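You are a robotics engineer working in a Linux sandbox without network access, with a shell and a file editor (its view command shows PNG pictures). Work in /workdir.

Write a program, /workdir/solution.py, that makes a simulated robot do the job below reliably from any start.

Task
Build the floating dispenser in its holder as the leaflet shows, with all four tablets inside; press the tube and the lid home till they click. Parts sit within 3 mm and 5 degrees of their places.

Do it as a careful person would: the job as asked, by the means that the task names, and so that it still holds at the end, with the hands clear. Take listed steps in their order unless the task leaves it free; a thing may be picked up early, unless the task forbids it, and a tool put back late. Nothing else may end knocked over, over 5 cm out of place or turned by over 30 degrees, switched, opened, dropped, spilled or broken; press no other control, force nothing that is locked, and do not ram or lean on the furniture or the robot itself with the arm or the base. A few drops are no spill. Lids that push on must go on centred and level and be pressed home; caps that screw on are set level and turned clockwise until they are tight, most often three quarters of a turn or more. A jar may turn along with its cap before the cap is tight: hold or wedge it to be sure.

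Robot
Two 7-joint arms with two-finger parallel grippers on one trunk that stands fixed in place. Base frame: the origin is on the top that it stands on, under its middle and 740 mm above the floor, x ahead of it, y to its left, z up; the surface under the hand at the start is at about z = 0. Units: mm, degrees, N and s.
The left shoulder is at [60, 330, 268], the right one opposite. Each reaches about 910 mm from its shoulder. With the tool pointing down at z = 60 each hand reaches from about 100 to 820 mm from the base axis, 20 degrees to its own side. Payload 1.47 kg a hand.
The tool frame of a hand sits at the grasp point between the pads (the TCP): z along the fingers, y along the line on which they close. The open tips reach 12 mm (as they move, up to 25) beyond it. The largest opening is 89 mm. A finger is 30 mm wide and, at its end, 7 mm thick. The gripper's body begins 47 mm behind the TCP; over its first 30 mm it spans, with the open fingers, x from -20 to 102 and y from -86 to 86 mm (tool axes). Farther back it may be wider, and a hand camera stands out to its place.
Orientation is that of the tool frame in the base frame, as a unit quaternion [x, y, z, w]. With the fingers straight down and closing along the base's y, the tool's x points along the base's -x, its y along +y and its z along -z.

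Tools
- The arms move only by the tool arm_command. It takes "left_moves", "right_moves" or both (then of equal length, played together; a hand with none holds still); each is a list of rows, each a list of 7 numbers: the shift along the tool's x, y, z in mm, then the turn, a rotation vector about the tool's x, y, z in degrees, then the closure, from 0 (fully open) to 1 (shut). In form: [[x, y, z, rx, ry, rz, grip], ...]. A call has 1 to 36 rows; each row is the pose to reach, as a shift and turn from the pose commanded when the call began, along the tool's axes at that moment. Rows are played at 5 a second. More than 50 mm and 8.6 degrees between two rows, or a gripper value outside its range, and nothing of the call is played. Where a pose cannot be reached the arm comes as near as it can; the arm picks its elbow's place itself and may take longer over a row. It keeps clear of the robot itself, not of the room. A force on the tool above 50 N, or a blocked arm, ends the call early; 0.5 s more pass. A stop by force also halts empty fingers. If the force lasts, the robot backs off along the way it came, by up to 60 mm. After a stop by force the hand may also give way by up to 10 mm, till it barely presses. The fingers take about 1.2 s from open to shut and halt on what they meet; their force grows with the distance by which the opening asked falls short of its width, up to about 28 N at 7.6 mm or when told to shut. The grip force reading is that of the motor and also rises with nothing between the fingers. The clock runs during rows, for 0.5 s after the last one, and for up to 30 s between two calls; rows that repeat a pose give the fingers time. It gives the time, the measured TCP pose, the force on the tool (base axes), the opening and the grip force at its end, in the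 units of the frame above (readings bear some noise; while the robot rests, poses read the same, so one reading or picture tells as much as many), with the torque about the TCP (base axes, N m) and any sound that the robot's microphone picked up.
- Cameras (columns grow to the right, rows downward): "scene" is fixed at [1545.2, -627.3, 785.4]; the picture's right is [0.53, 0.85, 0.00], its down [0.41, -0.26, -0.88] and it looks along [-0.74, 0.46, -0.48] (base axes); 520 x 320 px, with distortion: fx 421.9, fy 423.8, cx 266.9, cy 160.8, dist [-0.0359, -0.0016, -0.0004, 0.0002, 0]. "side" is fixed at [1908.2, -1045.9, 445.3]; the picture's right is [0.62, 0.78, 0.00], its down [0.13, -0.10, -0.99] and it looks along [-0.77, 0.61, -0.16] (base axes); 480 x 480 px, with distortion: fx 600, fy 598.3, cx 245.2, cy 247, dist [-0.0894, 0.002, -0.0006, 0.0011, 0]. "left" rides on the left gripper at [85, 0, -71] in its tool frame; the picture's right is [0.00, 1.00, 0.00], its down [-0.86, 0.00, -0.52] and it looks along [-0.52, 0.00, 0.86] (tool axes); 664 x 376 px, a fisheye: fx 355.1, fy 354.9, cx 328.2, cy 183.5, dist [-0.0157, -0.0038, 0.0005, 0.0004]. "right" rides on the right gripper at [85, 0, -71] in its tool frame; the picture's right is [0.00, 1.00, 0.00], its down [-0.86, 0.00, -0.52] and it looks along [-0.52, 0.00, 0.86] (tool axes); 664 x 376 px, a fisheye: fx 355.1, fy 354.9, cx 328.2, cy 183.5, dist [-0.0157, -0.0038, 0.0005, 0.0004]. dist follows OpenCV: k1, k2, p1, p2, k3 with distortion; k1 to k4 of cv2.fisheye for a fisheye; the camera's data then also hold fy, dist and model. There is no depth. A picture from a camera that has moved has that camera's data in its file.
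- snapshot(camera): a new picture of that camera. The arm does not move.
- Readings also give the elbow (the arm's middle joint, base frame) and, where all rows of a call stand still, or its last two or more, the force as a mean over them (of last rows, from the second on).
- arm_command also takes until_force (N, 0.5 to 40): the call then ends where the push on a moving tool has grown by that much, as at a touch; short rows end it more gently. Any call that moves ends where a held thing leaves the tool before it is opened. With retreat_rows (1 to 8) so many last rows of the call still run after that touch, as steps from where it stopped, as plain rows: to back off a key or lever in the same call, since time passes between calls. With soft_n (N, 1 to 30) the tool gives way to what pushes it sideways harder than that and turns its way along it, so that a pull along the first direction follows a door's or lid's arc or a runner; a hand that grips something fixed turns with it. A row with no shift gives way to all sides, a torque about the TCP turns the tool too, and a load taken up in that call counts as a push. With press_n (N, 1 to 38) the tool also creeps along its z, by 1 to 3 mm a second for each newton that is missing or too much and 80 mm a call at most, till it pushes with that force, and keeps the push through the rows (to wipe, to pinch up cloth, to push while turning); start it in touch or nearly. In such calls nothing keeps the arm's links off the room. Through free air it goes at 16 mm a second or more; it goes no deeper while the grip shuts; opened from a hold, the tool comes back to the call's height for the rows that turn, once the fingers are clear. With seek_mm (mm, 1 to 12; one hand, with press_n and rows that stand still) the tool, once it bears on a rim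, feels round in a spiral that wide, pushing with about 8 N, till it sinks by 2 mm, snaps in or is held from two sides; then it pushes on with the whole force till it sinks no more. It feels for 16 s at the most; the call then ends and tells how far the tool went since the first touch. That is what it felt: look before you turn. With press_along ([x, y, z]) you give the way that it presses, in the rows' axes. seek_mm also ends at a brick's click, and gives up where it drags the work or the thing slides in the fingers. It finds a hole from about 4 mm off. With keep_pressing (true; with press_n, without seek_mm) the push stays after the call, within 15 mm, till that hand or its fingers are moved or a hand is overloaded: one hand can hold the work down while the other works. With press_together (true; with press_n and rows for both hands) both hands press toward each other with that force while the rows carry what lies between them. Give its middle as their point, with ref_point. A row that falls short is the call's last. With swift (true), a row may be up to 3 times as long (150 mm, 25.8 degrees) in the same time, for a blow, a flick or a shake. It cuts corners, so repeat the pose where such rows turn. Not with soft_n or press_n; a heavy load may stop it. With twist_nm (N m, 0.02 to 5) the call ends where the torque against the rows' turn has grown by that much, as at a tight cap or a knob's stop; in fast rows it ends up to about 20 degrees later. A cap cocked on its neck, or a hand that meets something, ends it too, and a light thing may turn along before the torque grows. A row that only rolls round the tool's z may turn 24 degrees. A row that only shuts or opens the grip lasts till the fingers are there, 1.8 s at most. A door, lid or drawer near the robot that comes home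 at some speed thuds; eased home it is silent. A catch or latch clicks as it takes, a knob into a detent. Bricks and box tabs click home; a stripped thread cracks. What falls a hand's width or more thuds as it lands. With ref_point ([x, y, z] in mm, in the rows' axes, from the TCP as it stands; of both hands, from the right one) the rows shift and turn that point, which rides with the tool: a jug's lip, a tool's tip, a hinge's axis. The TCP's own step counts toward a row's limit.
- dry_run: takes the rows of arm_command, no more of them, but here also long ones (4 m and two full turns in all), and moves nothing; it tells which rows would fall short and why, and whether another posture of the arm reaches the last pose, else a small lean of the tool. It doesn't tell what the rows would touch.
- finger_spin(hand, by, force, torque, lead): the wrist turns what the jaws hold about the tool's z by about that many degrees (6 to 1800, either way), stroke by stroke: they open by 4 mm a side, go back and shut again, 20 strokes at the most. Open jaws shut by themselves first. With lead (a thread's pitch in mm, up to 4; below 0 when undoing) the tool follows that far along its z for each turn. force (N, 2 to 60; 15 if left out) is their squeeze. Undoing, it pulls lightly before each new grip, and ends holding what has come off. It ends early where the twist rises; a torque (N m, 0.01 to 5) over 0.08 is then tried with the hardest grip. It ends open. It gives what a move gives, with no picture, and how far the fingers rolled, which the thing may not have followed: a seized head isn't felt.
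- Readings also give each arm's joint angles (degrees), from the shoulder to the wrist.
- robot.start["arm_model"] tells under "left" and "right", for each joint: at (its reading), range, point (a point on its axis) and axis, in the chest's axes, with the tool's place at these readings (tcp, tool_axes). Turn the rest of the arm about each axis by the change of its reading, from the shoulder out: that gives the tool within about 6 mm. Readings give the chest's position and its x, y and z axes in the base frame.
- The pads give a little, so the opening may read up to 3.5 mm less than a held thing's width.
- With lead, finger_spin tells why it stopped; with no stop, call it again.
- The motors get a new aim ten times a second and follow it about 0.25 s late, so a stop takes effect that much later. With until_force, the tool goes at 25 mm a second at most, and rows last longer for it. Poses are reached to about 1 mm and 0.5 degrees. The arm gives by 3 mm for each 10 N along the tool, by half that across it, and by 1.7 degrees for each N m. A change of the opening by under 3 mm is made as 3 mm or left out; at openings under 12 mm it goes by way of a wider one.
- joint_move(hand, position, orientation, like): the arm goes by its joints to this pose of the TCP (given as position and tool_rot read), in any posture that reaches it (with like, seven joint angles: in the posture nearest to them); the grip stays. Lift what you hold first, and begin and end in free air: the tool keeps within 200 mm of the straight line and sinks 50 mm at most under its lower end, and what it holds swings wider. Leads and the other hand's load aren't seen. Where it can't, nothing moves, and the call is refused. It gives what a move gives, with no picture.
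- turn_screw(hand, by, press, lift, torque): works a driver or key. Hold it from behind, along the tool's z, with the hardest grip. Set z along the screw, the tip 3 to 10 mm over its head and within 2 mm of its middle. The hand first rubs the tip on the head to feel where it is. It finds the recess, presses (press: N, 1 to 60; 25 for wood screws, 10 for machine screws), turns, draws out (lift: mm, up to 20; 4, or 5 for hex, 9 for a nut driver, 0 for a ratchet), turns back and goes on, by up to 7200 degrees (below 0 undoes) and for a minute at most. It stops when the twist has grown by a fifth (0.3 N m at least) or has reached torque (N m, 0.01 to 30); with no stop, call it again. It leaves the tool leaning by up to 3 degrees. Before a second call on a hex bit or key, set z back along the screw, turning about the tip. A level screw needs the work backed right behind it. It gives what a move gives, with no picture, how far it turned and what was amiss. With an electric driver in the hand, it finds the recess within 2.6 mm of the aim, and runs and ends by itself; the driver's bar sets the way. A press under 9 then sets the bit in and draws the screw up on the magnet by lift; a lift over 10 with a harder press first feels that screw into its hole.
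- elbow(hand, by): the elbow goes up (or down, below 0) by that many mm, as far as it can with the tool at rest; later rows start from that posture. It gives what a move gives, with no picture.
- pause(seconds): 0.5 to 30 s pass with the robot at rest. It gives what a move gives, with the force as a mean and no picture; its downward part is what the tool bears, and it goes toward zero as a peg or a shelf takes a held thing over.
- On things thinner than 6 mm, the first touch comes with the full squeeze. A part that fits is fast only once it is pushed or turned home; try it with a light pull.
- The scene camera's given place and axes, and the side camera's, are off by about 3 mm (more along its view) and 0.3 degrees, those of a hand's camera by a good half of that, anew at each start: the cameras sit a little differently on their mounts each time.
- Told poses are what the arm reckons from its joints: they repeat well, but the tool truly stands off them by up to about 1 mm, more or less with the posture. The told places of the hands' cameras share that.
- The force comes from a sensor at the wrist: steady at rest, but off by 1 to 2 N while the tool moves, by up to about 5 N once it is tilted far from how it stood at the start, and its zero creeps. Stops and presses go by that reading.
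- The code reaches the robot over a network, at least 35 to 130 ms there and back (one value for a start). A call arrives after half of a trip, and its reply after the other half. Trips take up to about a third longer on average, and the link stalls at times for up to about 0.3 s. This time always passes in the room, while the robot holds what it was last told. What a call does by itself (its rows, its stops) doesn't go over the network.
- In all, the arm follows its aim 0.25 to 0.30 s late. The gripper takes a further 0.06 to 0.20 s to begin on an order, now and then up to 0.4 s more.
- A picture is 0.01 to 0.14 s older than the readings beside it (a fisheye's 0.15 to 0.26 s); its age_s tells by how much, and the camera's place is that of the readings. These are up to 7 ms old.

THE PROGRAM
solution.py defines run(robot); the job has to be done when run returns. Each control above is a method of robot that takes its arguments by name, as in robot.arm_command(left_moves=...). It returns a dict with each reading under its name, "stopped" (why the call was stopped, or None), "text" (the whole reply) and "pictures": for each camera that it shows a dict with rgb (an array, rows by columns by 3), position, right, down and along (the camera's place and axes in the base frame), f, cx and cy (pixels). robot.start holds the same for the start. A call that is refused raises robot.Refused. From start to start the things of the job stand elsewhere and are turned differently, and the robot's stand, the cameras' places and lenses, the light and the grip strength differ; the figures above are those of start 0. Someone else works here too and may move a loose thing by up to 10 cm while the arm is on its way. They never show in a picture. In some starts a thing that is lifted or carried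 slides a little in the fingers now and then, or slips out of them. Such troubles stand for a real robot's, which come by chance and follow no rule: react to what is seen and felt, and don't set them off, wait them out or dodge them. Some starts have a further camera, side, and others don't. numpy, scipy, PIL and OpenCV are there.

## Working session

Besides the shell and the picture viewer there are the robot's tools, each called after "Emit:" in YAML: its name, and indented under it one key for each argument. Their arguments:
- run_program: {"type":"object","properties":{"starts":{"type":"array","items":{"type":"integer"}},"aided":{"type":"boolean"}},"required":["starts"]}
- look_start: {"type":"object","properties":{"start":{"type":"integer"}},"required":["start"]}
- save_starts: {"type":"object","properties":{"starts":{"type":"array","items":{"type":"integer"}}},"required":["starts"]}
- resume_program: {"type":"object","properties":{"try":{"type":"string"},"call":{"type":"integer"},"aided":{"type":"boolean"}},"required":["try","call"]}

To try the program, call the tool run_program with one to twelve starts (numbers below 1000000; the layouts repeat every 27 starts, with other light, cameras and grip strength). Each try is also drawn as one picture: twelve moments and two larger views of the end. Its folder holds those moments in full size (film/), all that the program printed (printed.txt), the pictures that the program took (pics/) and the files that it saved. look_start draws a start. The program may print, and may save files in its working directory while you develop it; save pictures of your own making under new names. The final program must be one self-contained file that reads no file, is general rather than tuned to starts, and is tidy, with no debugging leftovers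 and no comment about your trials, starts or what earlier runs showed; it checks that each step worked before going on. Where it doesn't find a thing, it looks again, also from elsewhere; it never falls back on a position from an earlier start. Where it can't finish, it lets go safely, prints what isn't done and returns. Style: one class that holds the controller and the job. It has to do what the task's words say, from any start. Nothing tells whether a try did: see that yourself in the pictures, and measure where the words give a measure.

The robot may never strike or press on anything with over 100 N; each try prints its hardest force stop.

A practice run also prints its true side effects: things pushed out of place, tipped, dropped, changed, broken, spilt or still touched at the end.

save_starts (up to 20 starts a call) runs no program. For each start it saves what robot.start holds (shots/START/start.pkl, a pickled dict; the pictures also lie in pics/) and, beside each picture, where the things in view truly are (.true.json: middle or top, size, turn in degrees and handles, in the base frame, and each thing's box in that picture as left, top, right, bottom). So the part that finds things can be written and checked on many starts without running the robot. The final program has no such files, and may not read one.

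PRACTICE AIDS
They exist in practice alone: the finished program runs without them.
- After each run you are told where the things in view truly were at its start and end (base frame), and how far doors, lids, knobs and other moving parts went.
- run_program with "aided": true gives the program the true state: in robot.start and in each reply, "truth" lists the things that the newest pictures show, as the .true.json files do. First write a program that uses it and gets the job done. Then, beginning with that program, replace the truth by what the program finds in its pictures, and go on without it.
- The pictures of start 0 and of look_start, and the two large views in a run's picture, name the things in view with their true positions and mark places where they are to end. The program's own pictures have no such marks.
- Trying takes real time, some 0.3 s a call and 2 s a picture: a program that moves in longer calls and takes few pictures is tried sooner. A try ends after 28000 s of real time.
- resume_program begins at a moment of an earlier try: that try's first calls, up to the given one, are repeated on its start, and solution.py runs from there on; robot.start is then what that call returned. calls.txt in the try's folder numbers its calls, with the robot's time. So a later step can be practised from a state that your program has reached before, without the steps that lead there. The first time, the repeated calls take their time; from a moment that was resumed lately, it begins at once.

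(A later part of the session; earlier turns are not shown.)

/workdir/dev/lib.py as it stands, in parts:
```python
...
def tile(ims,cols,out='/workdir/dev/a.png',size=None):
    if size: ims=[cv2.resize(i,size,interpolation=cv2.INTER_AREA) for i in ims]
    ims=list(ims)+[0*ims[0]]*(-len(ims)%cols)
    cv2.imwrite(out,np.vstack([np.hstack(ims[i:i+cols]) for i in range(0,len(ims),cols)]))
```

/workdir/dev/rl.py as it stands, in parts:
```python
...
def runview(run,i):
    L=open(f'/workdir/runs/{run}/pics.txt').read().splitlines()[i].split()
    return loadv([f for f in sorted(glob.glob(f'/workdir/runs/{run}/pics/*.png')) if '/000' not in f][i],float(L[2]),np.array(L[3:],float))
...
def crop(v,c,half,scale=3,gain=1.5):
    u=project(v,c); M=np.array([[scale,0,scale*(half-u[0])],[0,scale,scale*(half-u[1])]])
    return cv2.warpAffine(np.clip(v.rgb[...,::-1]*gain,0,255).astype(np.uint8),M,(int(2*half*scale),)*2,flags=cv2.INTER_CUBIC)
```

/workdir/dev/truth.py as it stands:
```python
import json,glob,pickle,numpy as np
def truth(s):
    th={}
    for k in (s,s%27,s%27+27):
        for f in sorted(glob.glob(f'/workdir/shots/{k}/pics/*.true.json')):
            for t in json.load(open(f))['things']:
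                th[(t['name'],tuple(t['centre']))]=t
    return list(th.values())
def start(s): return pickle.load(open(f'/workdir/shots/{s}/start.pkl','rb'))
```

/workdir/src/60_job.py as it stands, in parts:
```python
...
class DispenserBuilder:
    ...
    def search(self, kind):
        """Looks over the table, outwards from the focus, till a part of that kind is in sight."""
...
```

```bash
cd /workdir && cat src/40_finding.py
```

```text
# ------------------------------------------------------------------------------------------
# Finding the holder, the leaflet and the wall
# ------------------------------------------------------------------------------------------
CELL = 5.0
GROUND = np.stack(np.meshgrid(np.arange(-100, 1400, CELL), np.arange(-900, 900, CELL), indexing="ij"), -1)


def ground_maps(views, height=0.0):
    """Maps from above: where any view shows bare table, and where the views show pale or dark."""
    points = np.dstack([GROUND, np.full(GROUND.shape[:2], height)])
    counts = {name: np.zeros(GROUND.shape[:2]) for name in ("table", "pale", "dark", "free")}
    for view in views:
        pixels = project(view, points)
        for name, count in counts.items():
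            count += sample(colour_masks(view)[name].astype(np.float32), pixels) * in_picture(view, pixels, 1)
    table = ndimage.binary_opening(counts["table"] > 0.6, iterations=2)
    labels = ndimage.label(table)[0]
    table &= labels == np.bincount(labels[table], minlength=1).argmax()
    shares = {name: counts[name] / np.maximum(counts["free"], 1) * ~table for name in ("pale", "dark")}
    return dict(table=table * 1.0, covered=(counts["free"] > 0.5) & ~table, **shares)


def best_match(layers, size, yaws):
    """Score, place and yaw at which a pattern fits best. A layer is a map and a function that
    tells which places (ahead, aside) of the pattern should show on that map."""
    steps = np.arange(-size, size + 1, CELL)
    x, y = np.meshgrid(steps, steps, indexing="ij")
    best = (-np.inf, None, None)
    for yaw in yaws:
        cos, sin, _ = level(yaw)
        score = 0
        for image, region in layers:
            kernel = region(cos * x + sin * y, abs(cos * y - sin * x)).astype(np.float32)
            score = score + cv2.filter2D(image.astype(np.float32), -1, kernel / kernel.sum(), borderType=0)
        if score.max() / len(layers) > best[0]:
            best = (score.max() / len(layers), GROUND[np.unravel_index(score.argmax(), score.shape)], yaw)
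    return best


def find_holder(views):
    """The dark square plate as (x, y, yaw), or None."""
    maps = ground_maps(views, PLATE_TOP)
    dark = maps["dark"] * (np.linalg.norm(GROUND, axis=-1) > 110)
    score, place, yaw = best_match(
        [(dark, lambda ahead, aside: np.maximum(abs(ahead), aside) < PLATE_HALF),
         (maps["table"], lambda ahead, aside: abs(np.maximum(abs(ahead), aside) - PLATE_HALF - 8) < 8)],
        110, range(-44, 46, 2))
    return np.array([*place, yaw]) if score > 0.7 else None


def find_leaflet(views):
    """The middle of the leaflet's lower edge and the way in which it leans, or None."""
    maps = ground_maps(views)
    score, place, yaw = best_match(
        [(maps["table"], lambda ahead, aside: (abs(ahead + 12) < 12) & (aside < LEAFLET_HALF)),
         (maps["pale"], lambda ahead, aside: (abs(ahead - 12) < 12) & (aside < LEAFLET_HALF)),
         (maps["covered"], lambda ahead, aside: (abs(ahead - 90) < 90) & (aside < LEAFLET_HALF)),
         (maps["table"], lambda ahead, aside: (abs(ahead - 45) < 45) & (abs(aside - LEAFLET_HALF - 15) < 15))],
        290, np.arange(-135, 135, 1.5))
    return np.array([*place, yaw]) if score > 0.75 else None


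def find_wall(views, holder, leaflet):
    """The wall behind the leaflet, which runs along the table: its direction and its distance."""
    away = level(holder[2] + 90 * np.round((leaflet[2] - holder[2]) / 90))[:2]
    cells = GROUND[ground_maps(views)["table"] > 0]
    strips = np.round(cells @ [-away[1], away[0]] / 40)
    edge = np.percentile([(cells[strips == strip] @ away).max() for strip in np.unique(strips)], 75)
    behind = leaflet[:2] + LEAFLET_DEPTH * level(leaflet[2])[:2]
    return np.append(away, 0.0), max(edge, behind @ away) + WALL_GAP


def bolt_pixels(view, holder):
    """Pixels of the holder's bolt heads near where they are expected; NaN for those not seen."""
    places, grey = bolt_places(holder), view.rgb.mean(-1)
    rows, columns = np.indices(grey.shape)
    found = np.full((4, 2), np.nan)
    for index, place in enumerate(places):
        pixel, scale = project(view, place), view.focal[0] / np.linalg.norm(place - view.pos)
        if not in_picture(view, pixel, 13 * scale) or behind_fingers(view, place[None], 6.0)[0]:
            continue
        for radius in (11.0, 9.5, 9.5, 7.6, 7.6):
            near = np.hypot(columns - pixel[0], rows - pixel[1]) < radius * scale
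            low, high = np.percentile(grey[near], [25, 88])
            weight = np.clip((grey[near] - low) / (high - low + 1e-6) * 2.5 - 0.5, 0, 1) + 1e-9
            pixel = np.array([weight @ columns[near], weight @ rows[near]]) / weight.sum()
        if high > 1.3 * low:
            found[index] = pixel
    return found


def fit_holder_and_mount(views, holder):
    """Fits the holder and the error of a hand camera's mount to the bolts in that hand's views.
    Gives both, or None where too few bolts agree."""
    mount = np.zeros(6)
    for _ in range(2):
        pixels = np.array([bolt_pixels(remounted(view, mount), holder) for view in views])
        seen = ~np.isnan(pixels[..., 0])
        if seen.sum() < 6:
            return None

        def misfit(values):
            model = np.array([project(remounted(view, values[3:]), bolt_places(values)) for view in views])
            return np.concatenate([(model - pixels)[seen].ravel(), values[3:6] * 0.15, values[6:] * 1.5])

        result = least_squares(misfit, np.concatenate([holder, mount]), loss="cauchy", f_scale=0.7)
        holder, mount = result.x[:3], result.x[3:]
    return (holder, mount) if np.percentile(abs(result.fun[:-6]), 75) < 1.0 else None


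# ------------------------------------------------------------------------------------------
# Finding the loose parts
# ------------------------------------------------------------------------------------------
def rest_height(kind, lying):
    """How high the middle of a part is when it rests on the table."""
    if lying:
        return TUBE_REST_HEIGHT if kind == "tube" else PARTS[kind].radius
    return PARTS[kind].height / 2


def lying_slant(kind):
    return TUBE_REST_SLANT if kind == "tube" else 90.0


def resting(kind, place, lying_towards=None):
    """A part at rest on the table: upright, or lying with its top towards a heading."""
    if lying_towards is None:
        return thing(kind, [*place[:2], rest_height(kind, False)])
    lean = np.radians(lying_slant(kind))
    return thing(kind, [*place[:2], rest_height(kind, True)], np.sin(lean) * level(lying_towards) + np.cos(lean) * UP)


def is_lying(part):
    return bool(45 < slant(part.axis) < 135)


def is_unusual(part):
    """Whether a part rests otherwise than it is laid out: the tube lying, the others upright."""
    return is_lying(part) != (part.kind == "tube") or slant(part.axis) > 135


def is_perched(part):
    """Whether a part rests on something higher than the table."""
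    return part.centre[2] > rest_height(part.kind, is_lying(part)) + 3.5


def patch_maps(view, colour):
    """A view's patches of one colour, and four layers: how well each pixel suits the inside of
    such a part, how well its surroundings, whether it shows table, and whether it is in sight."""
    masks = colour_masks(view)
    if (colour, "patches") not in masks:
        solid = cv2.morphologyEx(masks[colour].astype(np.uint8), cv2.MORPH_CLOSE, np.ones((3, 3), np.uint8)) > 0
        labels = ndimage.label(ndimage.binary_fill_holes(solid) & ~solid)[0]
        holes = (labels > 0) & (np.bincount(labels.ravel())[labels] < 0.06 * labels.size)
        patches = solid | holes
        solid |= holes & ~masks["table"]
        inside = np.where(solid, 1.0, np.where(masks["table"], 0.0, 0.4))
        around = np.where(masks["table"], 1.0, np.where(solid, 0.0, 0.75))
        layers = np.dstack([inside, around, masks["table"], masks["free"]]) * masks["free"][..., None]
        masks[colour, "patches"] = patches, cv2.GaussianBlur(layers.astype(np.float32), (0, 0), 0.8)
    return masks[colour, "patches"]


def silhouette(view, part, core=False):
    """A part's convex outline in a view. Its core leaves out what may be lost in the shade."""
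    shape = PARTS[part.kind]
    corners = circles(shape.core if core else shape.outline, 24)[0] @ frame_along(part.axis).T + part.centre
    if core and shape.colour == "pale" and part.kind != "float":
        corners = corners[corners[:, 2] > 0.3 * corners[:, 2].max()]
    return cv2.convexHull(project(view, corners).astype(np.float32), clockwise=False)[:, 0]


def covers(view, part, point, margin):
    """Whether a point lies within a part's silhouette, widened by `margin` pixels."""
    return cv2.pointPolygonTest(silhouette(view, part), tuple(map(float, project(view, point))), True) > -margin


def rim_pixels(hull, widening):
    """Evenly spaced pixels round a convex outline that is widened by so many pixels."""
    hull = np.vstack([hull, hull[:1]])
    run = np.append(0, np.cumsum(np.linalg.norm(np.diff(hull, axis=0), axis=1)))
    rim = np.column_stack([np.interp(np.linspace(0, run[-1], 48, endpoint=False), run, each) for each in hull.T])
    return rim + widening * unit(np.roll(rim, -1, 0) - np.roll(rim, 1, 0))[:, ::-1] * [1, -1]


def outline_match(view, part, span, count=9):
    """Slides a part's outline over the table by up to `span`. Gives the best match with the
    view's colours, the share of the outline that is in sight, and the shift."""
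    steps = np.linspace(-span, span, count)
    shifts = np.stack(np.meshgrid(steps, steps, 0.0), -1).reshape(-1, 3)
    slide = (project(view, part.centre + shifts) - project(view, part.centre))[:, None]
    slack = view.focal[0] / np.linalg.norm(part.centre - view.pos) * (0.6 + 0.7 * span / (count - 1))
    layers, core = patch_maps(view, PARTS[part.kind].colour)[1], rim_pixels(silhouette(view, part, True), -0.5 - slack)
    inner, deeper = sample(layers, slide + core), sample(layers, slide + 0.6 * core + 0.4 * core.mean(0))
    outer = sample(layers, slide + rim_pixels(silhouette(view, part), 2.0 + slack))
    seen = np.minimum(inner[..., 3].mean(1), outer[..., 3].mean(1))
    filled = (inner[..., 0] * (1 - 0.5 * deeper[..., 2])).sum(1) / (inner[..., 3].sum(1) + 1)
    apart = outer[..., 1].sum(1) / (outer[..., 3].sum(1) + 1)
    score = (filled + apart - 1) * (outer[..., 2].mean(1) > 0.3 * seen) * (seen > 0.3)
    best = score.argmax()
    return score[best], seen[best], shifts[best]


def is_gone(view, part):
    """Whether a view shows bare table where a part is thought to be. A tablet in the shade may
    have the table's colour, but it is lighter than what lies round it."""
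    core = rim_pixels(silhouette(view, part, True), 0.0)
    inside = np.array([share * core + (1 - share) * core.mean(0) for share in (0.3, 0.6)])
    if sample(patch_maps(view, "pale")[1], inside)[..., 2].mean() < (0.7 if part.kind == "float" else 0.5):
        return False
    light, around = colour_masks(view)["light"], rim_pixels(silhouette(view, part), 4.0)
    return np.median(sample(light, inside)) < np.median(sample(light, around[None])) + 0.3


def patch_middles(view, colour):
    """Middle pixel and inner radius of each patch of a colour that has table beside it."""
    patches, layers = patch_maps(view, colour)
    depth = cv2.GaussianBlur(ndimage.distance_transform_edt(np.pad(patches, 1))[1:-1, 1:-1], (0, 0), 1.5)
    peaks = np.argwhere((depth == ndimage.maximum_filter(depth, 9)) & (depth > 2))
    middles = []
    for row, column in sorted(peaks, key=lambda peak: -depth[tuple(peak)]):
        pixel, radius = np.array([column, row]), depth[row, column]
        ring = pixel + (1.5 * radius + 3) * circles([(1, 0)], 24)[0][None, :, :2]
        if sample(layers, ring)[0, :, 2].mean() > 0.15 and all(
                np.linalg.norm(pixel - other) > 1.2 * size for other, size in middles):
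            middles.append((pixel, radius))
    return middles


def fitted_poses(view, kind, pixel, radius, allowed):
    """The best upright and the best lying pose of a part at a patch with that inner radius."""
    shape = PARTS[kind]
    for headings in [[None]] if kind == "float" else [[None], range(0, 180, 15)]:
        place = at_height(view, pixel, rest_height(kind, headings[0] is not None))
        distance = np.linalg.norm(place - view.pos)
        width, narrowest = radius * distance / view.focal[0], 0.35 * min(shape.radius, shape.height / 2)
        if not allowed(place) or distance > 3 * view.pos[2] or not narrowest < width < 1.35 * shape.radius + 4:
            continue
        size, best = max(shape.radius, shape.height / 2), None
        for span, turns in ((0.6 * size, headings), (0.15 * size, (-6, 0, 6)), (0.05 * size, (-2, 0, 2))):
            options = turns if best is None else [None] if best[1] is None else [best[1] + each for each in turns]
            best = max(((outline_match(view, resting(kind, place, each), span), each) for each in options),
                       key=lambda match: match[0][0])
            place = place + best[0][2]
            if best[0][0] < 0.35:
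                break
        if best[0][0] > 0.5 and best[0][1] > 0.5:
            part = resting(kind, place, best[1])
            part.view = view
            yield part


def fit_at_rest(view, part):
    """Fits a loose part to its edges. Where few of them are found, it may rest in another way."""
    def best_fit(axes, lying):
        errors = [(0, 4.0), (1, 4.0)] + [(5, 4.0)] * lying
        guesses = [thing(kind, at_height(view, project(view, part.centre), rest_height(kind, lying)), axis)
                   for kind in PARTS if LOOKS_LIKE.get(kind, kind) == part.kind for axis in axes]
        return max((fit_edges([view], guess, twists_along(np.eye(3), *errors), len(errors)) for guess in guesses),
                   key=lambda each: each.support)

    best = best_fit([part.axis], is_lying(part))
    if best.support < 0.5 and part.kind != "float":
        axes = [UP, -UP] if is_lying(part) else [resting(part.kind, part.centre, each).axis for each in range(0, 180, 15)]
        other = best_fit(axes, not is_lying(part))
        best = other if other.support > max(best.support + 0.2, 0.6) else best
    if part.kind in OPEN_END and not is_lying(best):
        best.axis = cup_axis(view, best)
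    return best


def cup_axis(view, cup):
    """The axis of a standing sleeve or lid, by whether a dark inner wall shows within its upper rim."""
    top = PARTS[cup.kind].height / 2
    rim, wall = (surface_values(view, colour_masks(view)["light"], thing(cup.kind, cup.centre), rings)[0]
                 for rings in ([(24.7, top)], [(19, top), (21, top)]))
    if len(wall) < 80:
        return cup.axis
    return UP * OPEN_END[cup.kind] * (1 if np.median(rim) - np.percentile(wall, 15) > 0.38 else -1)


def surface_values(view, image, part, rings):
    """An image's values on circles round a part's axis, and how squarely the wall faces the camera there."""
    points, tangents = (each @ frame_along(part.axis).T for each in circles(rings, 48))
    facing = (np.cross(tangents, part.axis) * unit(view.pos - part.centre - points)).sum(1)
    pixels = project(view, part.centre + points)
    clear = in_picture(view, pixels, 1) & ~behind_fingers(view, part.centre + points, 1.0)
    return sample(image, pixels[None])[0][clear], facing[clear]


def slot_evidence(views, tube):
    """A vector along the tube, away from the end that shows slots; it is longer the plainer that is."""
    lead = 0.0
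    for view in views:
        grooves = cv2.morphologyEx(colour_masks(view)["light"], cv2.MORPH_BLACKHAT, np.ones((13, 13), np.uint8))
        ends = [surface_values(view, grooves, tube, [(22.2, end * along) for along in range(18, 52, 3)])
                for end in (-1, 1)]
        if all((facing > 0.35).sum() > 30 for _, facing in ends):
            foot, top = (values[facing > 0.35].mean() for values, facing in ends)
            lead += foot - top
    return lead * tube.axis


def other_way_round(part):
    return part.axis * [-1, -1, 1] if is_lying(part) else -part.axis


def tints(views, disc):
    """How green a disc looks in each view, the table being 1: tablets are tinted, the ballast is bare metal."""
    found = []
    for view in views:
        face = PARTS[disc.kind].height / 2 * np.sign((view.pos - disc.centre) @ disc.axis)
        image = np.dstack([colour_masks(view)["green"], view.smooth.max(-1)])
        values = surface_values(view, image, disc, [(4, face), (9, face)])[0]
        if len(values) > 60 and np.median(values[:, 1]) < 245:
            found.append(np.median(values[:, 0]))
    return found


def stack_height(view, tablet):
    """How high the top tablet in the tube reaches, by how large its dark disc looks from above."""
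    heights = np.arange(10.0, 135.0)
    rings = circles([(PARTS["tablet"].radius, height) for height in heights], 72)[0] + tablet.centre * [1, 1, 0]
    light = sample(colour_masks(view)["light"], project(view, rings).reshape(len(heights), 72, 2))
    light = ndimage.gaussian_filter1d(light, 1, axis=1, mode="wrap")
    edge = heights[ndimage.gaussian_filter1d(light, 2, axis=0, order=1).argmax(0)]
    return np.median(edge + np.roll(edge, 36)) / 2 + 2.3


def is_seated(view, part):
    """Whether a view from above shows a part in its place in the dispenser."""
    shape = PARTS[part.kind]
    if part.kind == "tablet":
        return min(tints([view], part), default=1.0) > TINT_LIMIT - 0.05 and stack_height(view, part) > top_of(part) - 9
    colour = colour_masks(view)[shape.colour].astype(np.float32)
    face = surface_values(view, colour, part, [np.array(TOP_FACES[part.kind]) - [0.0, shape.height / 2]])[0]
    return face.sum() > 0.6 * len(face) and (part.kind in DROPPED_IN or fit_from_above(view, part).support > 0.3)


def fit_from_above(view, part):
    return fit_edges([view], part, twists_along(np.eye(3), (0, 2.5), (1, 2.5), (2, 0.7)), 2, seen_from_above(part.kind))


def fit_on_edge(view, sleeve):
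    """The best fit of the ballast as standing on its edge in the sleeve's pocket."""
    shape = PARTS["ballast"]
    edges = SimpleNamespace(**{**vars(shape), "rims": np.array([(17.0, -5.0), (17.0, 5.0)])})
    centre, twists = [*sleeve.centre[:2], shape.seat + shape.radius], twists_along(np.eye(3), (0, 1.5), (1, 1.5), (5, 6.0))
    return max((fit_edges([view], thing("ballast", centre, level(angle)), twists, 3, edges) for angle in range(0, 180, 20)),
               key=lambda each: each.support)


def find_parts(views, kinds, allowed, built=()):
    """The loose parts of these kinds in some views, at `allowed` places and apart from those `built` in."""
    shapes = {"tablet" if kind == "ballast" else kind for kind in kinds}
    candidates = [part for view in views for colour in {PARTS[kind].colour for kind in shapes}
                  for pixel, radius in patch_middles(view, colour) for kind in shapes if PARTS[kind].colour == colour
                  for part in fitted_poses(view, kind, pixel, radius, allowed) if allowed(part.centre)]
    for part in candidates:
        matches = np.array([outline_match(view, part, 3.0 if len(views) > 1 else 0.5, 5)[:2] for view in views])
        matches[:, 0] -= 0.12 * is_unusual(part)
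        part.match = max(matches[:, 0] * (matches[:, 1] > 0.5))
        part.weight = (np.maximum(matches[:, 0] - 0.4, 0) ** 2 * matches[:, 1]).sum()
    found = []
    for part in sorted(candidates, key=lambda each: -each.weight):
        if part.match > 0.6 and not any(is_gone(view, part) for view in views) and not any(
                covers(part.view, other, part.centre, 2) or np.linalg.norm(part.centre - other.centre) < 25
                for other in [*built, *found]):
            found.append(part)
    for part in found:
        part.pointing = slot_evidence(views, part) if part.kind == "tube" else np.zeros(3)
        part.tints = tints(views, part) if part.kind == "tablet" else []
    return found


def patch_depths(view, colour, places, known):
    """How deep (mm) some places lie within a view's patches of a colour, which may go on behind the
    fingers and the `known` parts, and whether the view shows that colour at the places themselves."""
    shown, hidden = patch_maps(view, colour)[0].copy(), ~colour_masks(view)["free"]
    for part in known:
        outline = np.round(silhouette(view, part)).astype(np.int32)
        cover = cv2.dilate(cv2.fillConvexPoly(np.zeros(shown.shape, np.uint8), outline, 1), np.ones((5, 5))) > 0
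        hidden, shown = hidden | cover, shown & ~(cover & (PARTS[part.kind].colour == colour))
    pixels = project(view, places)
    depth = ndimage.map_coordinates(ndimage.distance_transform_edt(shown | hidden), pixels.T[::-1], order=1, cval=999)
    return (depth * np.linalg.norm(places - view.pos, axis=1) / view.focal[0],
            ndimage.map_coordinates(shown, pixels.T[::-1], order=0))


def fit_freely(views, part, doubt):
    """Fits a part that may rest in any way to its edges."""
    twists = twists_along(frame_along(part.axis), (0, 4.0), (1, 4.0), (2, 4.0), (3, 8.0), (4, 8.0))
    return fit_edges(views, part, doubt * twists, 3)


def find_perched(views, kind, places, supports, known):
    """A part of a kind that rests in any pose on one of the `supports` (distance functions), as
    views from several sides show it at some `places` and apart from the `known` parts; or None."""
    shape, gaps = PARTS[kind], np.min([distance(places) for distance in supports], axis=0)
    size = np.hypot(shape.radius, shape.height / 2)
    depths, shown = map(np.array, zip(*(patch_depths(view, shape.colour, places, known) for view in views)))
    score = np.minimum(depths.min(0), shape.radius) * (depths.min(0) > 5) * (shown.sum(0) > 2)
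    seed = (score * np.sqrt(shown.sum(0)) * (gaps < size)).argmax()
    if not score[seed] or gaps[seed] >= size:
        return None
    core = places[(score > 0.85 * score[seed]) & (np.linalg.norm(places - places[seed], axis=1) < 1.5 * size)]
    centre, views = core.mean(0), [view for view, shows in zip(views, shown[:, seed]) if shows][-3:]
    if kind == "tube":
        length = np.linalg.eigh((core - centre).T @ (core - centre))[1][:, -1]
        guesses = [thing(kind, centre + shift * length, way * length) for way in (-1, 1) for shift in range(-30, 31, 15)]
    else:
        guesses = [thing(kind, centre, turn(lean * level(angle)) @ UP) for lean in range(0, 91, 18)
                   for angle in np.arange(0, 360, 360 / (1 + round(15 * np.sin(np.radians(lean)))))]
    fits = sorted((fit_freely(views, guess, 1.5) for guess in guesses), key=lambda fit: -fit.support)[:8]
    best = max((fit_freely(views, fit_freely(views, fit, 1.0), 0.5) for fit in fits), key=lambda fit: fit.support)
    best.views, best.gap = views, clearances([part_balls(best)], supports).min()
    return best
```

```bash
cd /workdir && cat src/50_arms.py; cat dev/rl.py dev/pv.py dev/st.py dev/debug.py dev/build.sh dev/ed.py
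```

```text
# ------------------------------------------------------------------------------------------
# Arm postures and free space
# ------------------------------------------------------------------------------------------
def arm_chain(model, readings):
    """An arm's joints in the base frame."""
    chest, chest_axes = np.array(readings["chest position"], float), np.array(readings["chest axes"], float)
    axes = unit(np.array(model["axis"], float) @ chest_axes)
    cross = np.array([np.cross(np.eye(3), axis) for axis in axes])
    return SimpleNamespace(
        zero=np.array(model["at"], float), limits=np.array(model["range"], float), axes=axes, cross=cross,
        square=cross @ cross, points=np.array(model["point"], float) @ chest_axes + chest,
        tcp=np.array(model["tcp"], float) @ chest_axes + chest,
        rot=(np.array(model["tool_axes"], float) @ chest_axes).T)


def forward(chain, angles):
    """Tool position and orientation, and each joint's place and axis."""
    change = np.radians(angles - chain.zero)[:, None, None]
    turns = np.eye(3) + np.sin(change) * chain.cross + (1 - np.cos(change)) * chain.square
    rot, shift, points, axes = np.eye(3), np.zeros(3), np.empty((7, 3)), np.empty((7, 3))
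    for index in range(7):
        points[index], axes[index] = rot @ chain.points[index] + shift, rot @ chain.axes[index]
        rot = rot @ turns[index]
        shift = points[index] - rot @ chain.points[index]
    return rot @ chain.tcp + shift, rot @ chain.rot, points, axes


def follow(chain, angles, pos, rot, elbow_up=False):
    """The joint angles that the arm takes on moving to a pose, or None if it can't get there."""
    for _ in range(25 if elbow_up else 6):
        tcp, now, points, axes = forward(chain, angles)
        error = np.concatenate([(pos - tcp) / 300, np.radians(turn_between(now, rot))])
        jacobian = np.vstack([np.cross(axes, tcp - points).T / 300, axes.T])
        if elbow_up:
            error, jacobian = np.append(error, -np.radians(angles[2])), np.vstack([jacobian, np.eye(7)[2]])
        if np.linalg.norm(error) < 2e-3:
            inside = (angles > chain.limits[:, 0] + 5).all() and (angles < chain.limits[:, 1] - 5).all()
            return angles if inside and angles[3] > STRAIGHTEST_ELBOW else None
        step = np.degrees(jacobian.T @ np.linalg.solve(jacobian @ jacobian.T + 1e-5 * np.eye(len(error)), error))
        angles = angles + step / max(1.0, abs(step).max() / 25)
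    return None


def polar(chain, hand, pos, rot):
    """A pose as azimuth about the shoulder, radius, height, wrist roll and tilt."""
    offset, (yaw, tilt) = pos - chain.points[0], yaw_and_tilt(rot)
    azimuth = heading(offset)
    return np.array([azimuth, np.hypot(*offset[:2]), pos[2], SIDE[hand] * (yaw - azimuth) % 360, tilt])


def cartesian(chain, hand, place):
    azimuth, radius, height, roll, tilt = place
    pos = chain.points[0] * [1, 1, 0] + radius * level(azimuth) + height * UP
    return pos, attitude(azimuth + SIDE[hand] * roll, tilt)


def natural_posture(chain, hand, pos, rot):
    """Joint angles for a pose with the elbow up, or None."""
    azimuth, _, _, roll, _ = polar(chain, hand, pos, rot)
    return follow(chain, np.array([-SIDE[hand] * azimuth, 10, 0, 110, 0, 60, roll - 180.0]), pos, rot, True)


def ways_between(begin, end):
    """Lines through polar places from one to another: the direct one, then ever wider detours."""
    yield begin, end
    top = max(begin[2], end[2])
    for height in (top, top + 50, 240, top + 110, 310, top + 200):
        for widest, nearest, farthest, lean in ((180, 0, 999, 1), (180, 300, 560, 1), (50, 400, 520, 1),
                                                (50, 380, 480, 0), (180, 520, 560, 0)):
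            yield begin, *(np.array([np.clip(each[0], -widest, widest), np.clip(each[1], nearest, farthest), height,
                                     each[3], each[4] * lean]) for each in (begin, end)), end


def sweep(chain, hand, begin, end):
    """Poses a row apart on the line between two polar places."""
    change = end - begin
    length = np.linalg.norm([np.radians(change[0]) * max(begin[1], end[1]), change[1], change[2]])
    rotation = np.hypot(change[0] + SIDE[hand] * change[3], change[4])
    count = int(np.ceil(max(length / ROW_SHIFT, rotation / ROW_TURN) - 0.01))
    return [cartesian(chain, hand, begin + change * step / count) for step in range(1, count + 1)]


def hand_balls(opening):
    """The fingers and the rest of the hand as balls (x, y, z, radius) in the tool frame."""
    tip, half = tip_reach(opening), opening / 2
    fingers = [(x, side * (half + 3.5), tip - back, 4) for side in (-1, 1) for x in (-11, 0, 11) for back in (4, 14)]
    fingers += [(x, side * (half + 7), tip - back, 8) for side in (-1, 1) for x in (-8, 8) for back in (27, 42)]
    body = [(0, side * (half + 22), z, 20) for side in (-1, 1) for z in (-45, -68)]
    body += [(0, y, -88, 38) for y in (-25, 25)] + [(0, 0, -130, 48), (0, 0, -180, 52), (55, 0, -110, 20)]
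    body += [(84, y, z, 21) for y in (-14, 14) for z in (-68, -85)]
    return np.array(fingers, float), np.array(body, float)


def arm_balls(chain, angles):
    """The upper arm, the elbow's housings, the forearm and the wrist as balls."""
    _, _, points, axes = forward(chain, angles)
    shoulder, elbow, wrist = points[1], points[3], points[5]
    shares = np.linspace(0, 1, 6)[1:, None]
    centres = [shoulder + shares * (elbow - shoulder), elbow + shares * (wrist - elbow),
               elbow + 55 * axes[3], elbow - 45 * axes[3], wrist + 40 * axes[5], wrist - 40 * axes[5], points[6]]
    return np.column_stack([np.vstack(centres), [75] * 5 + [85, 80, 70, 60, 60] + [50] * 5])


def shoulder_balls(chain, angles):
    """An arm's pedestal and the housings of its shoulder, with the room that the robot keeps round them."""
    _, _, points, axes = forward(chain, angles)
    upper_arm = points[1] + 130 * unit(points[3] - points[1])
    return np.array([[*points[1] + along * axes[1], 75] for along in (-70, 0, 70)]
                    + [[*upper_arm + along * axes[1], 50] for along in (-90, 90)]
                    + [[*points[1][:2], height, PEDESTAL_RADIUS] for height in range(0, 240, 40)])


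def placed_balls(balls, pos, rot):
    return np.column_stack([balls[:, :3] @ rot.T + pos, balls[:, 3]])


def drum(centre, axis, radius, height):
    """Distance function of a cylinder."""
    def distance(points):
        along = (points - centre) @ axis
        out = np.linalg.norm(points - centre - along[:, None] * axis, axis=1) - radius
        over = abs(along) - height / 2
        return np.hypot(np.maximum(out, 0), np.maximum(over, 0)) + np.minimum(np.maximum(out, over), 0)
    return distance


def block(faces):
    """Distance function of a convex solid given as (point, outward normal) of each face."""
    normals = np.array([normal for _, normal in faces])
    offsets = np.array([np.dot(point, normal) for point, normal in faces])
    return lambda points: (points @ normals.T - offsets).max(1)


def ball_cluster(balls):
    return lambda points: (np.linalg.norm(points[:, None] - balls[:, :3], axis=-1) - balls[:, 3]).min(1)


def box(low, high, centre=(0.0, 0.0, 0.0), yaw=0.0):
    axes = turn([0, 0, yaw]).T
    return [(centre + np.array(corner) @ axes, sign * axis) for corner, sign in ((low, -1), (high, 1)) for axis in axes]


def part_solid(part):
    return drum(part.centre, part.axis, PARTS[part.kind].radius, PARTS[part.kind].height)


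def floor_at(height):
    return block([(height * UP, UP)])


def holder_solids(holder):
    centre = np.array([*holder[:2], 0.0])
    pieces = [block(box((-PLATE_HALF, -PLATE_HALF, -99), (PLATE_HALF, PLATE_HALF, PLATE_TOP), centre, holder[2]))]
    pieces += [drum(place * [1, 1, 0], UP, BOLT_RADIUS, 2 * BOLT_TOP) for place in bolt_places(holder)]
    return dict(plate=lambda points: np.min([piece(points) for piece in pieces], axis=0),
                socket=drum(centre, UP, SOCKET_RADIUS, 2 * SOCKET_TOP))


def furniture(holder, leaflet, wall):
    """Distance functions of the holder, the leaflet, the wall and the robot's camera mast."""
    edge, lean = np.array([*leaflet[:2], 0.0]), np.radians(LEAFLET_LEAN)
    board = (edge, np.sin(lean) * UP - np.cos(lean) * level(leaflet[2]))
    stand = box((-5, -LEAFLET_HALF - 5, -99), (LEAFLET_DEPTH, LEAFLET_HALF + 5, LEAFLET_TOP), edge, leaflet[2])
    return dict(
        holder_solids(holder), leaflet=block(stand + [board]), wall=block([(wall[0] * wall[1], -wall[0])]),
        mast_foot=drum(np.zeros(3), UP, 53, 90), mast_plate=block(box((-130, -28, 75), (79, 28, 107))),
        mast=drum(np.array([-85.0, 0.0, 400.0]), unit(np.array([-85.0, 0.0, 294.0])), 24, 720))


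def clearances(balls, obstacles):
    """Least gap to each obstacle, for each of several sets of balls."""
    flat = np.reshape(balls, (-1, 4))
    return np.array([(distance(flat[:, :3]) - flat[:, 3]).reshape(len(balls), -1).min(1) for distance in obstacles])


def is_clear(gaps, room):
    """Whether a move keeps that much room, or no less than it has at its ends."""
    return (gaps.min(1) > np.minimum(gaps[:, [0, -1]].min(1) - 2, room)).all()


def grasp_position(part, rot, lowest, floor):
    """Where the TCP goes to take a part across its axis, the fingers ending `lowest` short of its
    far end and no lower than `floor`."""
    shape = PARTS[part.kind]
    far = -part.axis if part.axis @ rot[:, 2] < 0.1 else part.axis
    sin, cos = abs(far @ rot[:, 0]), max(far @ rot[:, 2], 1e-3)
    aside, depth = min(10.0, 15 * sin / cos), 10 * sin ** 2
    pad = [np.sign(far @ rot[:, 0]) * aside, 0.0, tip_reach(shape.width) - depth]
    pos = part.centre + far * (shape.height / 2 - lowest - (15 - aside) * sin - depth * cos) - rot @ pad
    corner = pos[2] + tip_reach(shape.width) * rot[2, 2] - 15 * abs(rot[2, 0])
    return pos + UP * max(0.0, floor - corner)


def shifting_grip(part):
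    """How far short of its far end the fingers take a part that is only to be shifted or turned."""
    return PARTS[part.kind].grip if is_perched(part) else PARTS[part.kind].lowest


def hover_position(part, pos, rot):
    """The place clear of the table's things from which the hand goes to `pos` at a part."""
    way = unit(UP - rot[:, 2])
    top = part.centre[2] + (PARTS[part.kind].radius if is_lying(part) else PARTS[part.kind].height / 2)
    return pos + way * max(40.0, (max(LOOSE_TOP + 45, top + 50) - pos[2]) / way[2])


def in_tool(part, pos, rot):
    return thing(part.kind, (part.centre - pos) @ rot, part.axis @ rot)


def in_base(part, pos, rot):
    return thing(part.kind, pos + rot @ part.centre, rot @ part.axis)


def swung(held, angle, slide):
    """A held part after it has swung between the finger pads and slid along its axis."""
    pad, rot = np.array([0.0, 0.0, tip_reach(PARTS[held.kind].width) - 10]), turn([0, angle, 0])
    return thing(held.kind, pad + rot @ (held.centre - slide * held.axis - pad), rot @ held.axis)


def righting_tilt(held, goal=0.0):
    """The least tilt of the tool at which the axis of the part that it holds slants by `goal`."""
    axis = TOOL_DOWN @ held.axis
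    lean = np.degrees(np.arctan2(axis[0], axis[2]))
    return min(wrap(lean - goal), wrap(lean + goal), key=abs)


def part_balls(part):
    points = circles(PARTS[part.kind].outline, 12)[0] @ frame_along(part.axis).T + part.centre
    return np.column_stack([points, np.full(len(points), 2.0)])


def looking_at(point, distance, rot, off_axis):
    """TCP position from which the hand's camera sees a point so many degrees off the fingers' direction."""
    sight = rot @ [-np.sin(np.radians(off_axis)), 0.0, np.cos(np.radians(off_axis))]
    return point - distance * sight - rot @ CAMERA_PLACE


# run-log helpers
import os,re; os.chdir('/tmp')
exec(open('/workdir/dev/sv.py').read())
def runview(run,i):
    L=open(f'/workdir/runs/{run}/pics.txt').read().splitlines()[i].split()
    return loadv([f for f in sorted(glob.glob(f'/workdir/runs/{run}/pics/*.png')) if '/000' not in f][i],float(L[2]),np.array(L[3:],float))
def vec(s): return np.array(s.split(),float)
def inspects(pattern):
    for d in sorted(glob.glob(f'/workdir/runs/{pattern}')):
        run=os.path.basename(d)
        if not os.path.exists(d+'/log.txt'): continue
        for l in open(d+'/log.txt'):
            m=re.search(r'inspect (\w+) (\w+) \[(.*?)\] (\S+) (\w+) (\d+) (\d+)',l)
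            if m: yield run,int(m[7]),int(m[6]),vec(m[3])
def crop(v,c,half,scale=3,gain=1.5):
    u=project(v,c); M=np.array([[scale,0,scale*(half-u[0])],[0,scale,scale*(half-u[1])]])
    return cv2.warpAffine(np.clip(v.rgb[...,::-1]*gain,0,255).astype(np.uint8),M,(int(2*half*scale),)*2,flags=cv2.INTER_CUBIC)
# pv.py run idx idx ... : tiles raw pictures
exec(open('/workdir/dev/rl.py').read())
ims=[]; run=None
for a in sys.argv[1:]:
    if not a.isdigit(): run=a; continue
    im=bgr(runview(run,int(a)),1.3); cv2.putText(im,f'{run[4:]} #{a}',(5,20),0,.6,(0,255,255),2); ims.append(im)
tile(ims,2 if len(ims)<=6 else 3,size=None if len(ims)<=6 else (470,266))
# loads a dumped state into the mock
__name__='x'; exec(open('/workdir/dev/mock.py').read())
np.set_printoptions(precision=1,suppress=True,linewidth=200)
def load(run,clock):
    S=pickle.load(open(f'/workdir/runs/{run}/state{clock}.pkl','rb')); n=int(run.split('start')[1])%27 or 27
    r=Robot(n); r.st=dict(S['readings']); r.ch=S['chains']; m=Mock(r); m.n=n; m.tr=[]; vars(m).update(S)
    m.furniture=furniture(m.holder,*S['debug_room']); r.w=PARTS[m.held.kind].width-.5 if m.held else 0
    for p in m.loose:
        if not hasattr(p,'pointing'): p.pointing=p.axis
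    return m
def names(m,hand): return list(m.furniture)+[p.kind for p in m.loose+m.built]+['pedestal','other','floor']
def show(m):
    h=m.active; print('active',h,'held',m.held and m.held.kind,'slack',m.slack,'setbacks',m.setbacks)
    for h in HANDS:
        g=m.hand_gaps(h,[m.pose(h)],m.width(h),m.held if h==m.active else None,floor=LOOSE_TOP)[:,0]; a=m.arm_gaps(h,[m.angles(h)])[:,0]
        print(h,m.pose(h)[0],polar(m.chains[h],h,*m.pose(h)),m.angles(h),'hand',names(m,h)[g.argmin()],g.min().round(),'arm',(list(m.furniture)+[p.kind for p in m.built]+['floor','other'])[a.argmin()],a.min().round())
def why(m,hand,pos,rot):
    chain,angles=m.chains[hand],m.angles(hand); b,e=polar(chain,hand,*m.pose(hand)),polar(chain,hand,pos,rot); b[3]=angles[6]+180+wrap(b[3]-angles[6]-180); out=[]
    for corners in ways_between(b,e):
        legs=[l for l in (sweep(chain,hand,*p) for p in zip(corners,corners[1:])) if l]
        g=m.hand_gaps(hand,sum(legs,[m.pose(hand)]),max(m.width(hand),m.opening[hand]),m.held,floor=LOOSE_TOP)
        if not is_clear(g,20): out.append('H:'+names(m,hand)[(g.min(1)-np.minimum(g[:,[0,-1]].min(1)-2,20)).argmin()]); continue
        P=[angles]
        for i,l in enumerate(legs):
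            more=m.postures_along(hand,m.with_elbow_up(hand,P[-1]),l)
            if more is None: out.append(f'K{i}'); break
            P+=more
        else:
            g=m.arm_gaps(hand,P); out.append('ok' if is_clear(g,8) and g[:,-1].min()>5 and P[-1][5]>0 else f'A{g.min(1).argmin()}' if P[-1][5]>0 else 'wrist')
    print(b,e,*out)


LOG, PICS = open("log.txt", "w"), open("pics.txt", "w")


def _note(self, text):
    print(f"{self.readings['clock']:6.1f} s  {text}", file=LOG, flush=True)
    if text.startswith("setback"):
        print(f"{self.readings['clock']:6.1f} s  {text[:100]}")
        self.dump()


def _picture(self, hand):
    self.pics = getattr(self, "pics", -1) + 1
    print(self.pics, hand, self.width(hand), *self.mounts[hand], file=PICS, flush=True)


def _dump(self):
    import pickle
    strip = lambda parts: [SimpleNamespace(**{**vars(each), "view": None}) for each in parts]
    state = {k: v for k, v in vars(self).items() if k not in ("robot", "furniture", "readings", "loose", "survey")}
    state.update(loose=strip(self.loose), readings={k: v for k, v in self.readings.items() if k != "pictures"})
    pickle.dump(state, open(f"state{self.readings['clock']:.0f}.pkl", "wb"))


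def _debug(self, *values):
    np.set_printoptions(precision=2, suppress=True, linewidth=200)
    print(f"{self.readings['clock']:6.1f}  .", *(round(each, 2) if isinstance(each, float) else np.round(each, 2) if isinstance(each, list) and not any(isinstance(x, str) for x in each) else each for each in values), file=LOG, flush=True)


DispenserBuilder.note, DispenserBuilder.debug_picture, DispenserBuilder.dump, DispenserBuilder.debug = _note, _picture, _dump, _debug
#!/bin/bash
# usage: build.sh [extra dev files appended]   -> logging build;   build.sh final -> tidy build
cd /workdir
if [ "$1" = final ]; then cat src/*.py | grep -v 'self\.debug' > solution.py; else cat src/*.py dev/debug.py "$@" > solution.py; fi
python -c "import ast;ast.parse(open('/workdir/solution.py').read())"
P,V,F,A,J=['/workdir/src/%s.py'%n for n in ('20_parts','30_vision','40_finding','50_arms','60_job')]; H='/workdir/src/10_head.py'
def sub(path, old, new):
    s=open(path).read(); assert s.count(old)==1,(path,old,s.count(old)); open(path,'w').write(s.replace(old,new))
def between(path, a, b, new):
    s=open(path).read(); assert s.count(a)==1,(a,s.count(a)); i=s.index(a); j=s.index(b,i); open(path,'w').write(s[:i]+new+s[j:])
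```

```bash
cd /workdir && grep -n "tablet" runs/043_start3/log.txt | cut -c1-220 | tail -45
```

```text
95: 524.0  . held tablet [-1.94 -0.24 24.7 ] [-1.78 -0.24  0.6 ] 0.32 0.67 36.0 71
96: 528.8  . dropped tablet 34.33 0
98: 531.8 s  setback: the tablet slipped out of the fingers
99: 535.7  . inspect left tube [329.5   49.43  92.7 ] 0.72 tablet 5 72 False -11.7 [0.51]
100: 537.6  . inspect left tube [329.12  48.97  92.79] 0.66 tablet 5 73 False -12.7 [0.53]
101: 543.1  . inspect left tube [329.55  50.09  92.58] 0.53 tablet 5 74 False -9.2 [0.47]
102: 543.1 s  setback: the tablet is not seen in its place
103: 580.4  . fallen tablet 5 79
104: 580.4  . truth {'name': 'biofilm tablet', 'centre': [220.0, 83.0, 8.0], 'yaw': 19.0, 'tilt': 0, 'foot_top_z': [0.0, 16.0]}
105: 580.4  . truth {'name': 'biofilm tablet', 'centre': [330.0, 52.0, 42.0], 'yaw': 13.0, 'tilt': 0, 'foot_top_z': [34.0, 50.0]}
106: 585.0  . inspect left tube [330.62  50.26  92.55] 0.71 tablet 4 80 True 8.55 [0.47]
107: 590.9  . locate tablet [ 365.91 -246.3     8.  ] [1.15 0.41 0.  ] 0.0 0.0 0.51 0.68 True [0.47 0.48] 0.0 81
108: 598.0  . grip tablet 35.2 26.8 [ 0.09 -0.8   0.54]
109: 599.5  . held tablet [-0.94  0.08 23.49] [-0.77  0.08 -0.31] 0.88 0.7 35.2 82
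110: 603.7  . held tablet [-0.87 -0.02 28.45] [ 0.07 -0.11  4.96] 0.93 0.71 35.2 83
111: 607.1  . down tablet [ 0.71 -0.88  0.34] [0.2 0.2 1.8] True
113: 614.3  . inspect left tube [330.33  50.27  92.7 ] 0.67 tablet 5 84 True 2.3 [0.47]
114: 614.3 s  the tablet is in
115: 626.8  . inspect right tube [330.57  50.06  92.8 ] 0.57 tablet 5 85 True -1.95 [0.5]
116: 633.0  . locate tablet [219.95  83.67   8.  ] [0.92 0.37 0.  ] 0.0 0.0 0.78 0.96 True [0.49 0.45] 0.0 86
117: 640.1  . grip tablet 36.0 26.6 [-0.75  0.13  0.14]
118: 641.6  . held tablet [-0.78  0.14 23.8 ] [-0.16  0.14  0.4 ] 0.65 0.72 36.0 87
119: 644.7  . held tablet [-0.32  0.47 23.6 ] [ 0.46  0.33 -0.21] 0.58 0.73 36.0 88
120: 652.2  . down tablet [ 0.19 -0.29  0.54] [-0.4  0.1  0.3] True
122: 657.6  . inspect right tube [329.79  50.62  93.1 ] 0.56 tablet 6 89 True 2.55 [0.51]
123: 657.6 s  the tablet is in
124: 670.8  . inspect left tube [330.41  50.22  92.44] 0.69 tablet 6 90 True 2.8 [0.46]
125: 676.4  . locate tablet [ 327.99 -234.53   18.  ] [-15.77  -1.47  10.  ] 0.0 90.0 0.66 0.7 False [0.44] 0.0 91
126: 684.0  . grip tablet 16.0 26.4 [-0.15 -0.51  0.13]
127: 687.3 s  setback: the fingers closed to 16.0 mm, which is no tablet
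128: 689.7  . locate tablet [ 327.97 -234.35   17.  ] [-0.01  0.19 -1.  ] 90.0 90.0 0.28 0.62 False [0.44] 0.0 92
129: 803.8 s  setback: no tablet is on the table
130: 812.5  . inspect left tube [330.3   50.08  92.63] 0.53 tablet 7 114 False -12.45 [0.47]
131: 814.0  . inspect left tube [329.95  50.64  92.99] 0.56 tablet 7 115 False -11.2 [0.48]
132: 816.8  . inspect left tube [330.59  50.13  92.45] 0.61 tablet 7 116 False -12.95 [0.47]
133: 816.8 s  setback: the tablet is not seen in its place
134: 835.2  . fallen tablet 5 121
135: 835.2  . truth {'name': 'biofilm tablet', 'centre': [331.0, 49.0, 58.0], 'yaw': 124.0, 'tilt': 0, 'foot_top_z': [50.0, 66.0]}
136: 835.2  . truth {'name': 'biofilm tablet', 'centre': [329.0, 50.0, 74.0], 'yaw': -7.0, 'tilt': 0, 'foot_top_z': [66.0, 82.0]}
137: 835.2  . truth {'name': 'biofilm tablet', 'centre': [330.0, 52.0, 42.0], 'yaw': 13.0, 'tilt': 0, 'foot_top_z': [34.0, 50.0]}
138: 956.0 s  setback: no tablet is on the table
139: 963.4  . inspect left tube [330.54  50.34  92.51] 0.6 tablet 7 144 False -12.95 [0.47]
140: 966.1  . inspect left tube [330.48  49.61  92.61] 0.53 tablet 7 145 False -13.2 [0.48]
141: 969.5  . inspect left tube [329.93  49.9   93.06] 0.69 tablet 7 146 True 1.8 [0.46]
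142: 969.5 s  the tablet is in
```

```bash
cd /workdir && grep -h "inspect .* tablet" runs/031*/log.txt runs/033*/log.txt runs/040*/log.txt runs/043*/log.txt | awk '{print}' | python -c "
import sys,re,numpy as np
rows=[]
for l in sys.stdin:
    m=re.search(r'tablet (\d+) (\d+) (True|False) (\S+) \[(.*)\]',l)
    if m: rows.append((int(m[1]),m[3],float(m[4])))
for n in range(4,8):
    v=np.array([r[2] for r in rows if r[0]==n]); print(n,len(v),np.percentile(v,[0,2,10,25,50,75,90,98,100]).round(1))
"
```

```text
4 57 [-3.2 -2.6 -1.7  0.3  2.   5.6 14.2 27.6 28.6]
5 61 [-15.2 -14.3 -11.7  -4.2  -2.2  -0.4   2.3   4.7   5.8]
6 57 [-20.2 -20.1 -13.1  -3.2  -1.2   0.    2.6  21.2  22.8]
7 62 [-14.  -13.1 -11.4  -3.1  -1.8   0.9   3.3  18.4  25.6]
```

```bash
cd /workdir && cat dev/sv.py | head -60; ls runs | cut -d_ -f1 | uniq -c; du -sh runs
```

```text
exec(open('/workdir/dev/lib.py').read()); exec(open('/workdir/dev/truth.py').read())
NAMES={'flow sleeve':'sleeve','ballast weight':'ballast','biofilm tablet':'tablet','float':'float','tablet tube':'tube','dispenser lid':'lid','leaflet':'leaflet'}
def survey(s):
    d=sorted(glob.glob(f'/workdir/runs/01[234]_start{s}'))[-1]
    fs=[f for f in sorted(glob.glob(d+'/pics/*.png')) if '/000' not in f]
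    return [loadv(f,None if 'scene' in f else 88.7) for f in fs]
def true_things(s):
    T=truth(s)
    for f in glob.glob(f'/workdir/runs/01[34]_start{s}/truth.pkl'): T+=pickle.load(open(f,'rb'))
    out={}
    for t in T: out[(t['name'],round(t['centre'][0]),round(t['centre'][1]))]=thing(NAMES.get(t['name'],t['name']),t['centre'],yaw=t['yaw'],tilt=t['tilt'])
    return list(out.values())
def mask_image(v):
    m=colour_masks(v); im=np.zeros(v.rgb.shape,np.uint8)
    for k,c in(('table',(0,120,0)),('blue',(255,80,0)),('pale',(255,255,255)),('dark',(90,90,90))): im[m[k]]=c
    return im
def bgr(v,gain=1.2): return np.clip(v.rgb[...,::-1]*gain,0,255).astype(np.uint8)
      1 003
      1 004
      1 005
      1 006
      1 007
      1 008
      1 009
      1 010
      1 011
     12 012
     12 013
      7 014
      1 015
      1 016
      1 017
      6 018
      1 019
      1 020
      1 021
     12 022
     12 023
      3 024
      4 025
      1 026
     12 027
      1 028
      1 029
      1 030
     12 031
      1 032
     12 033
      8 034
      1 035
      1 036
      1 037
      1 038
      1 039
      8 040
      1 041
      1 042
      8 043
3.2G	runs
```

```bash
cd /workdir && cat > /tmp/t1.py <<'E'
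exec(open('/workdir/dev/rl.py').read())
ims=[]
for run,i,c in [('043_start3',k,[330.3,50.1,155]) for k in (80,84,85,89,114,115,144,145,146)]+[('043_start3',72,[329.5,49.4,155]),('043_start3',73,[329.5,49.4,155]),('043_start3',74,[329.5,49.4,155])]:
    v=runview(run,i); im=crop(v,np.array(c,float),70,2.2,1.6); cv2.putText(im,f'#{i}',(5,20),0,.6,(0,255,255),2); ims.append(im)
tile(ims,4)
E
python /tmp/t1.py
```

```text
(no output)
```

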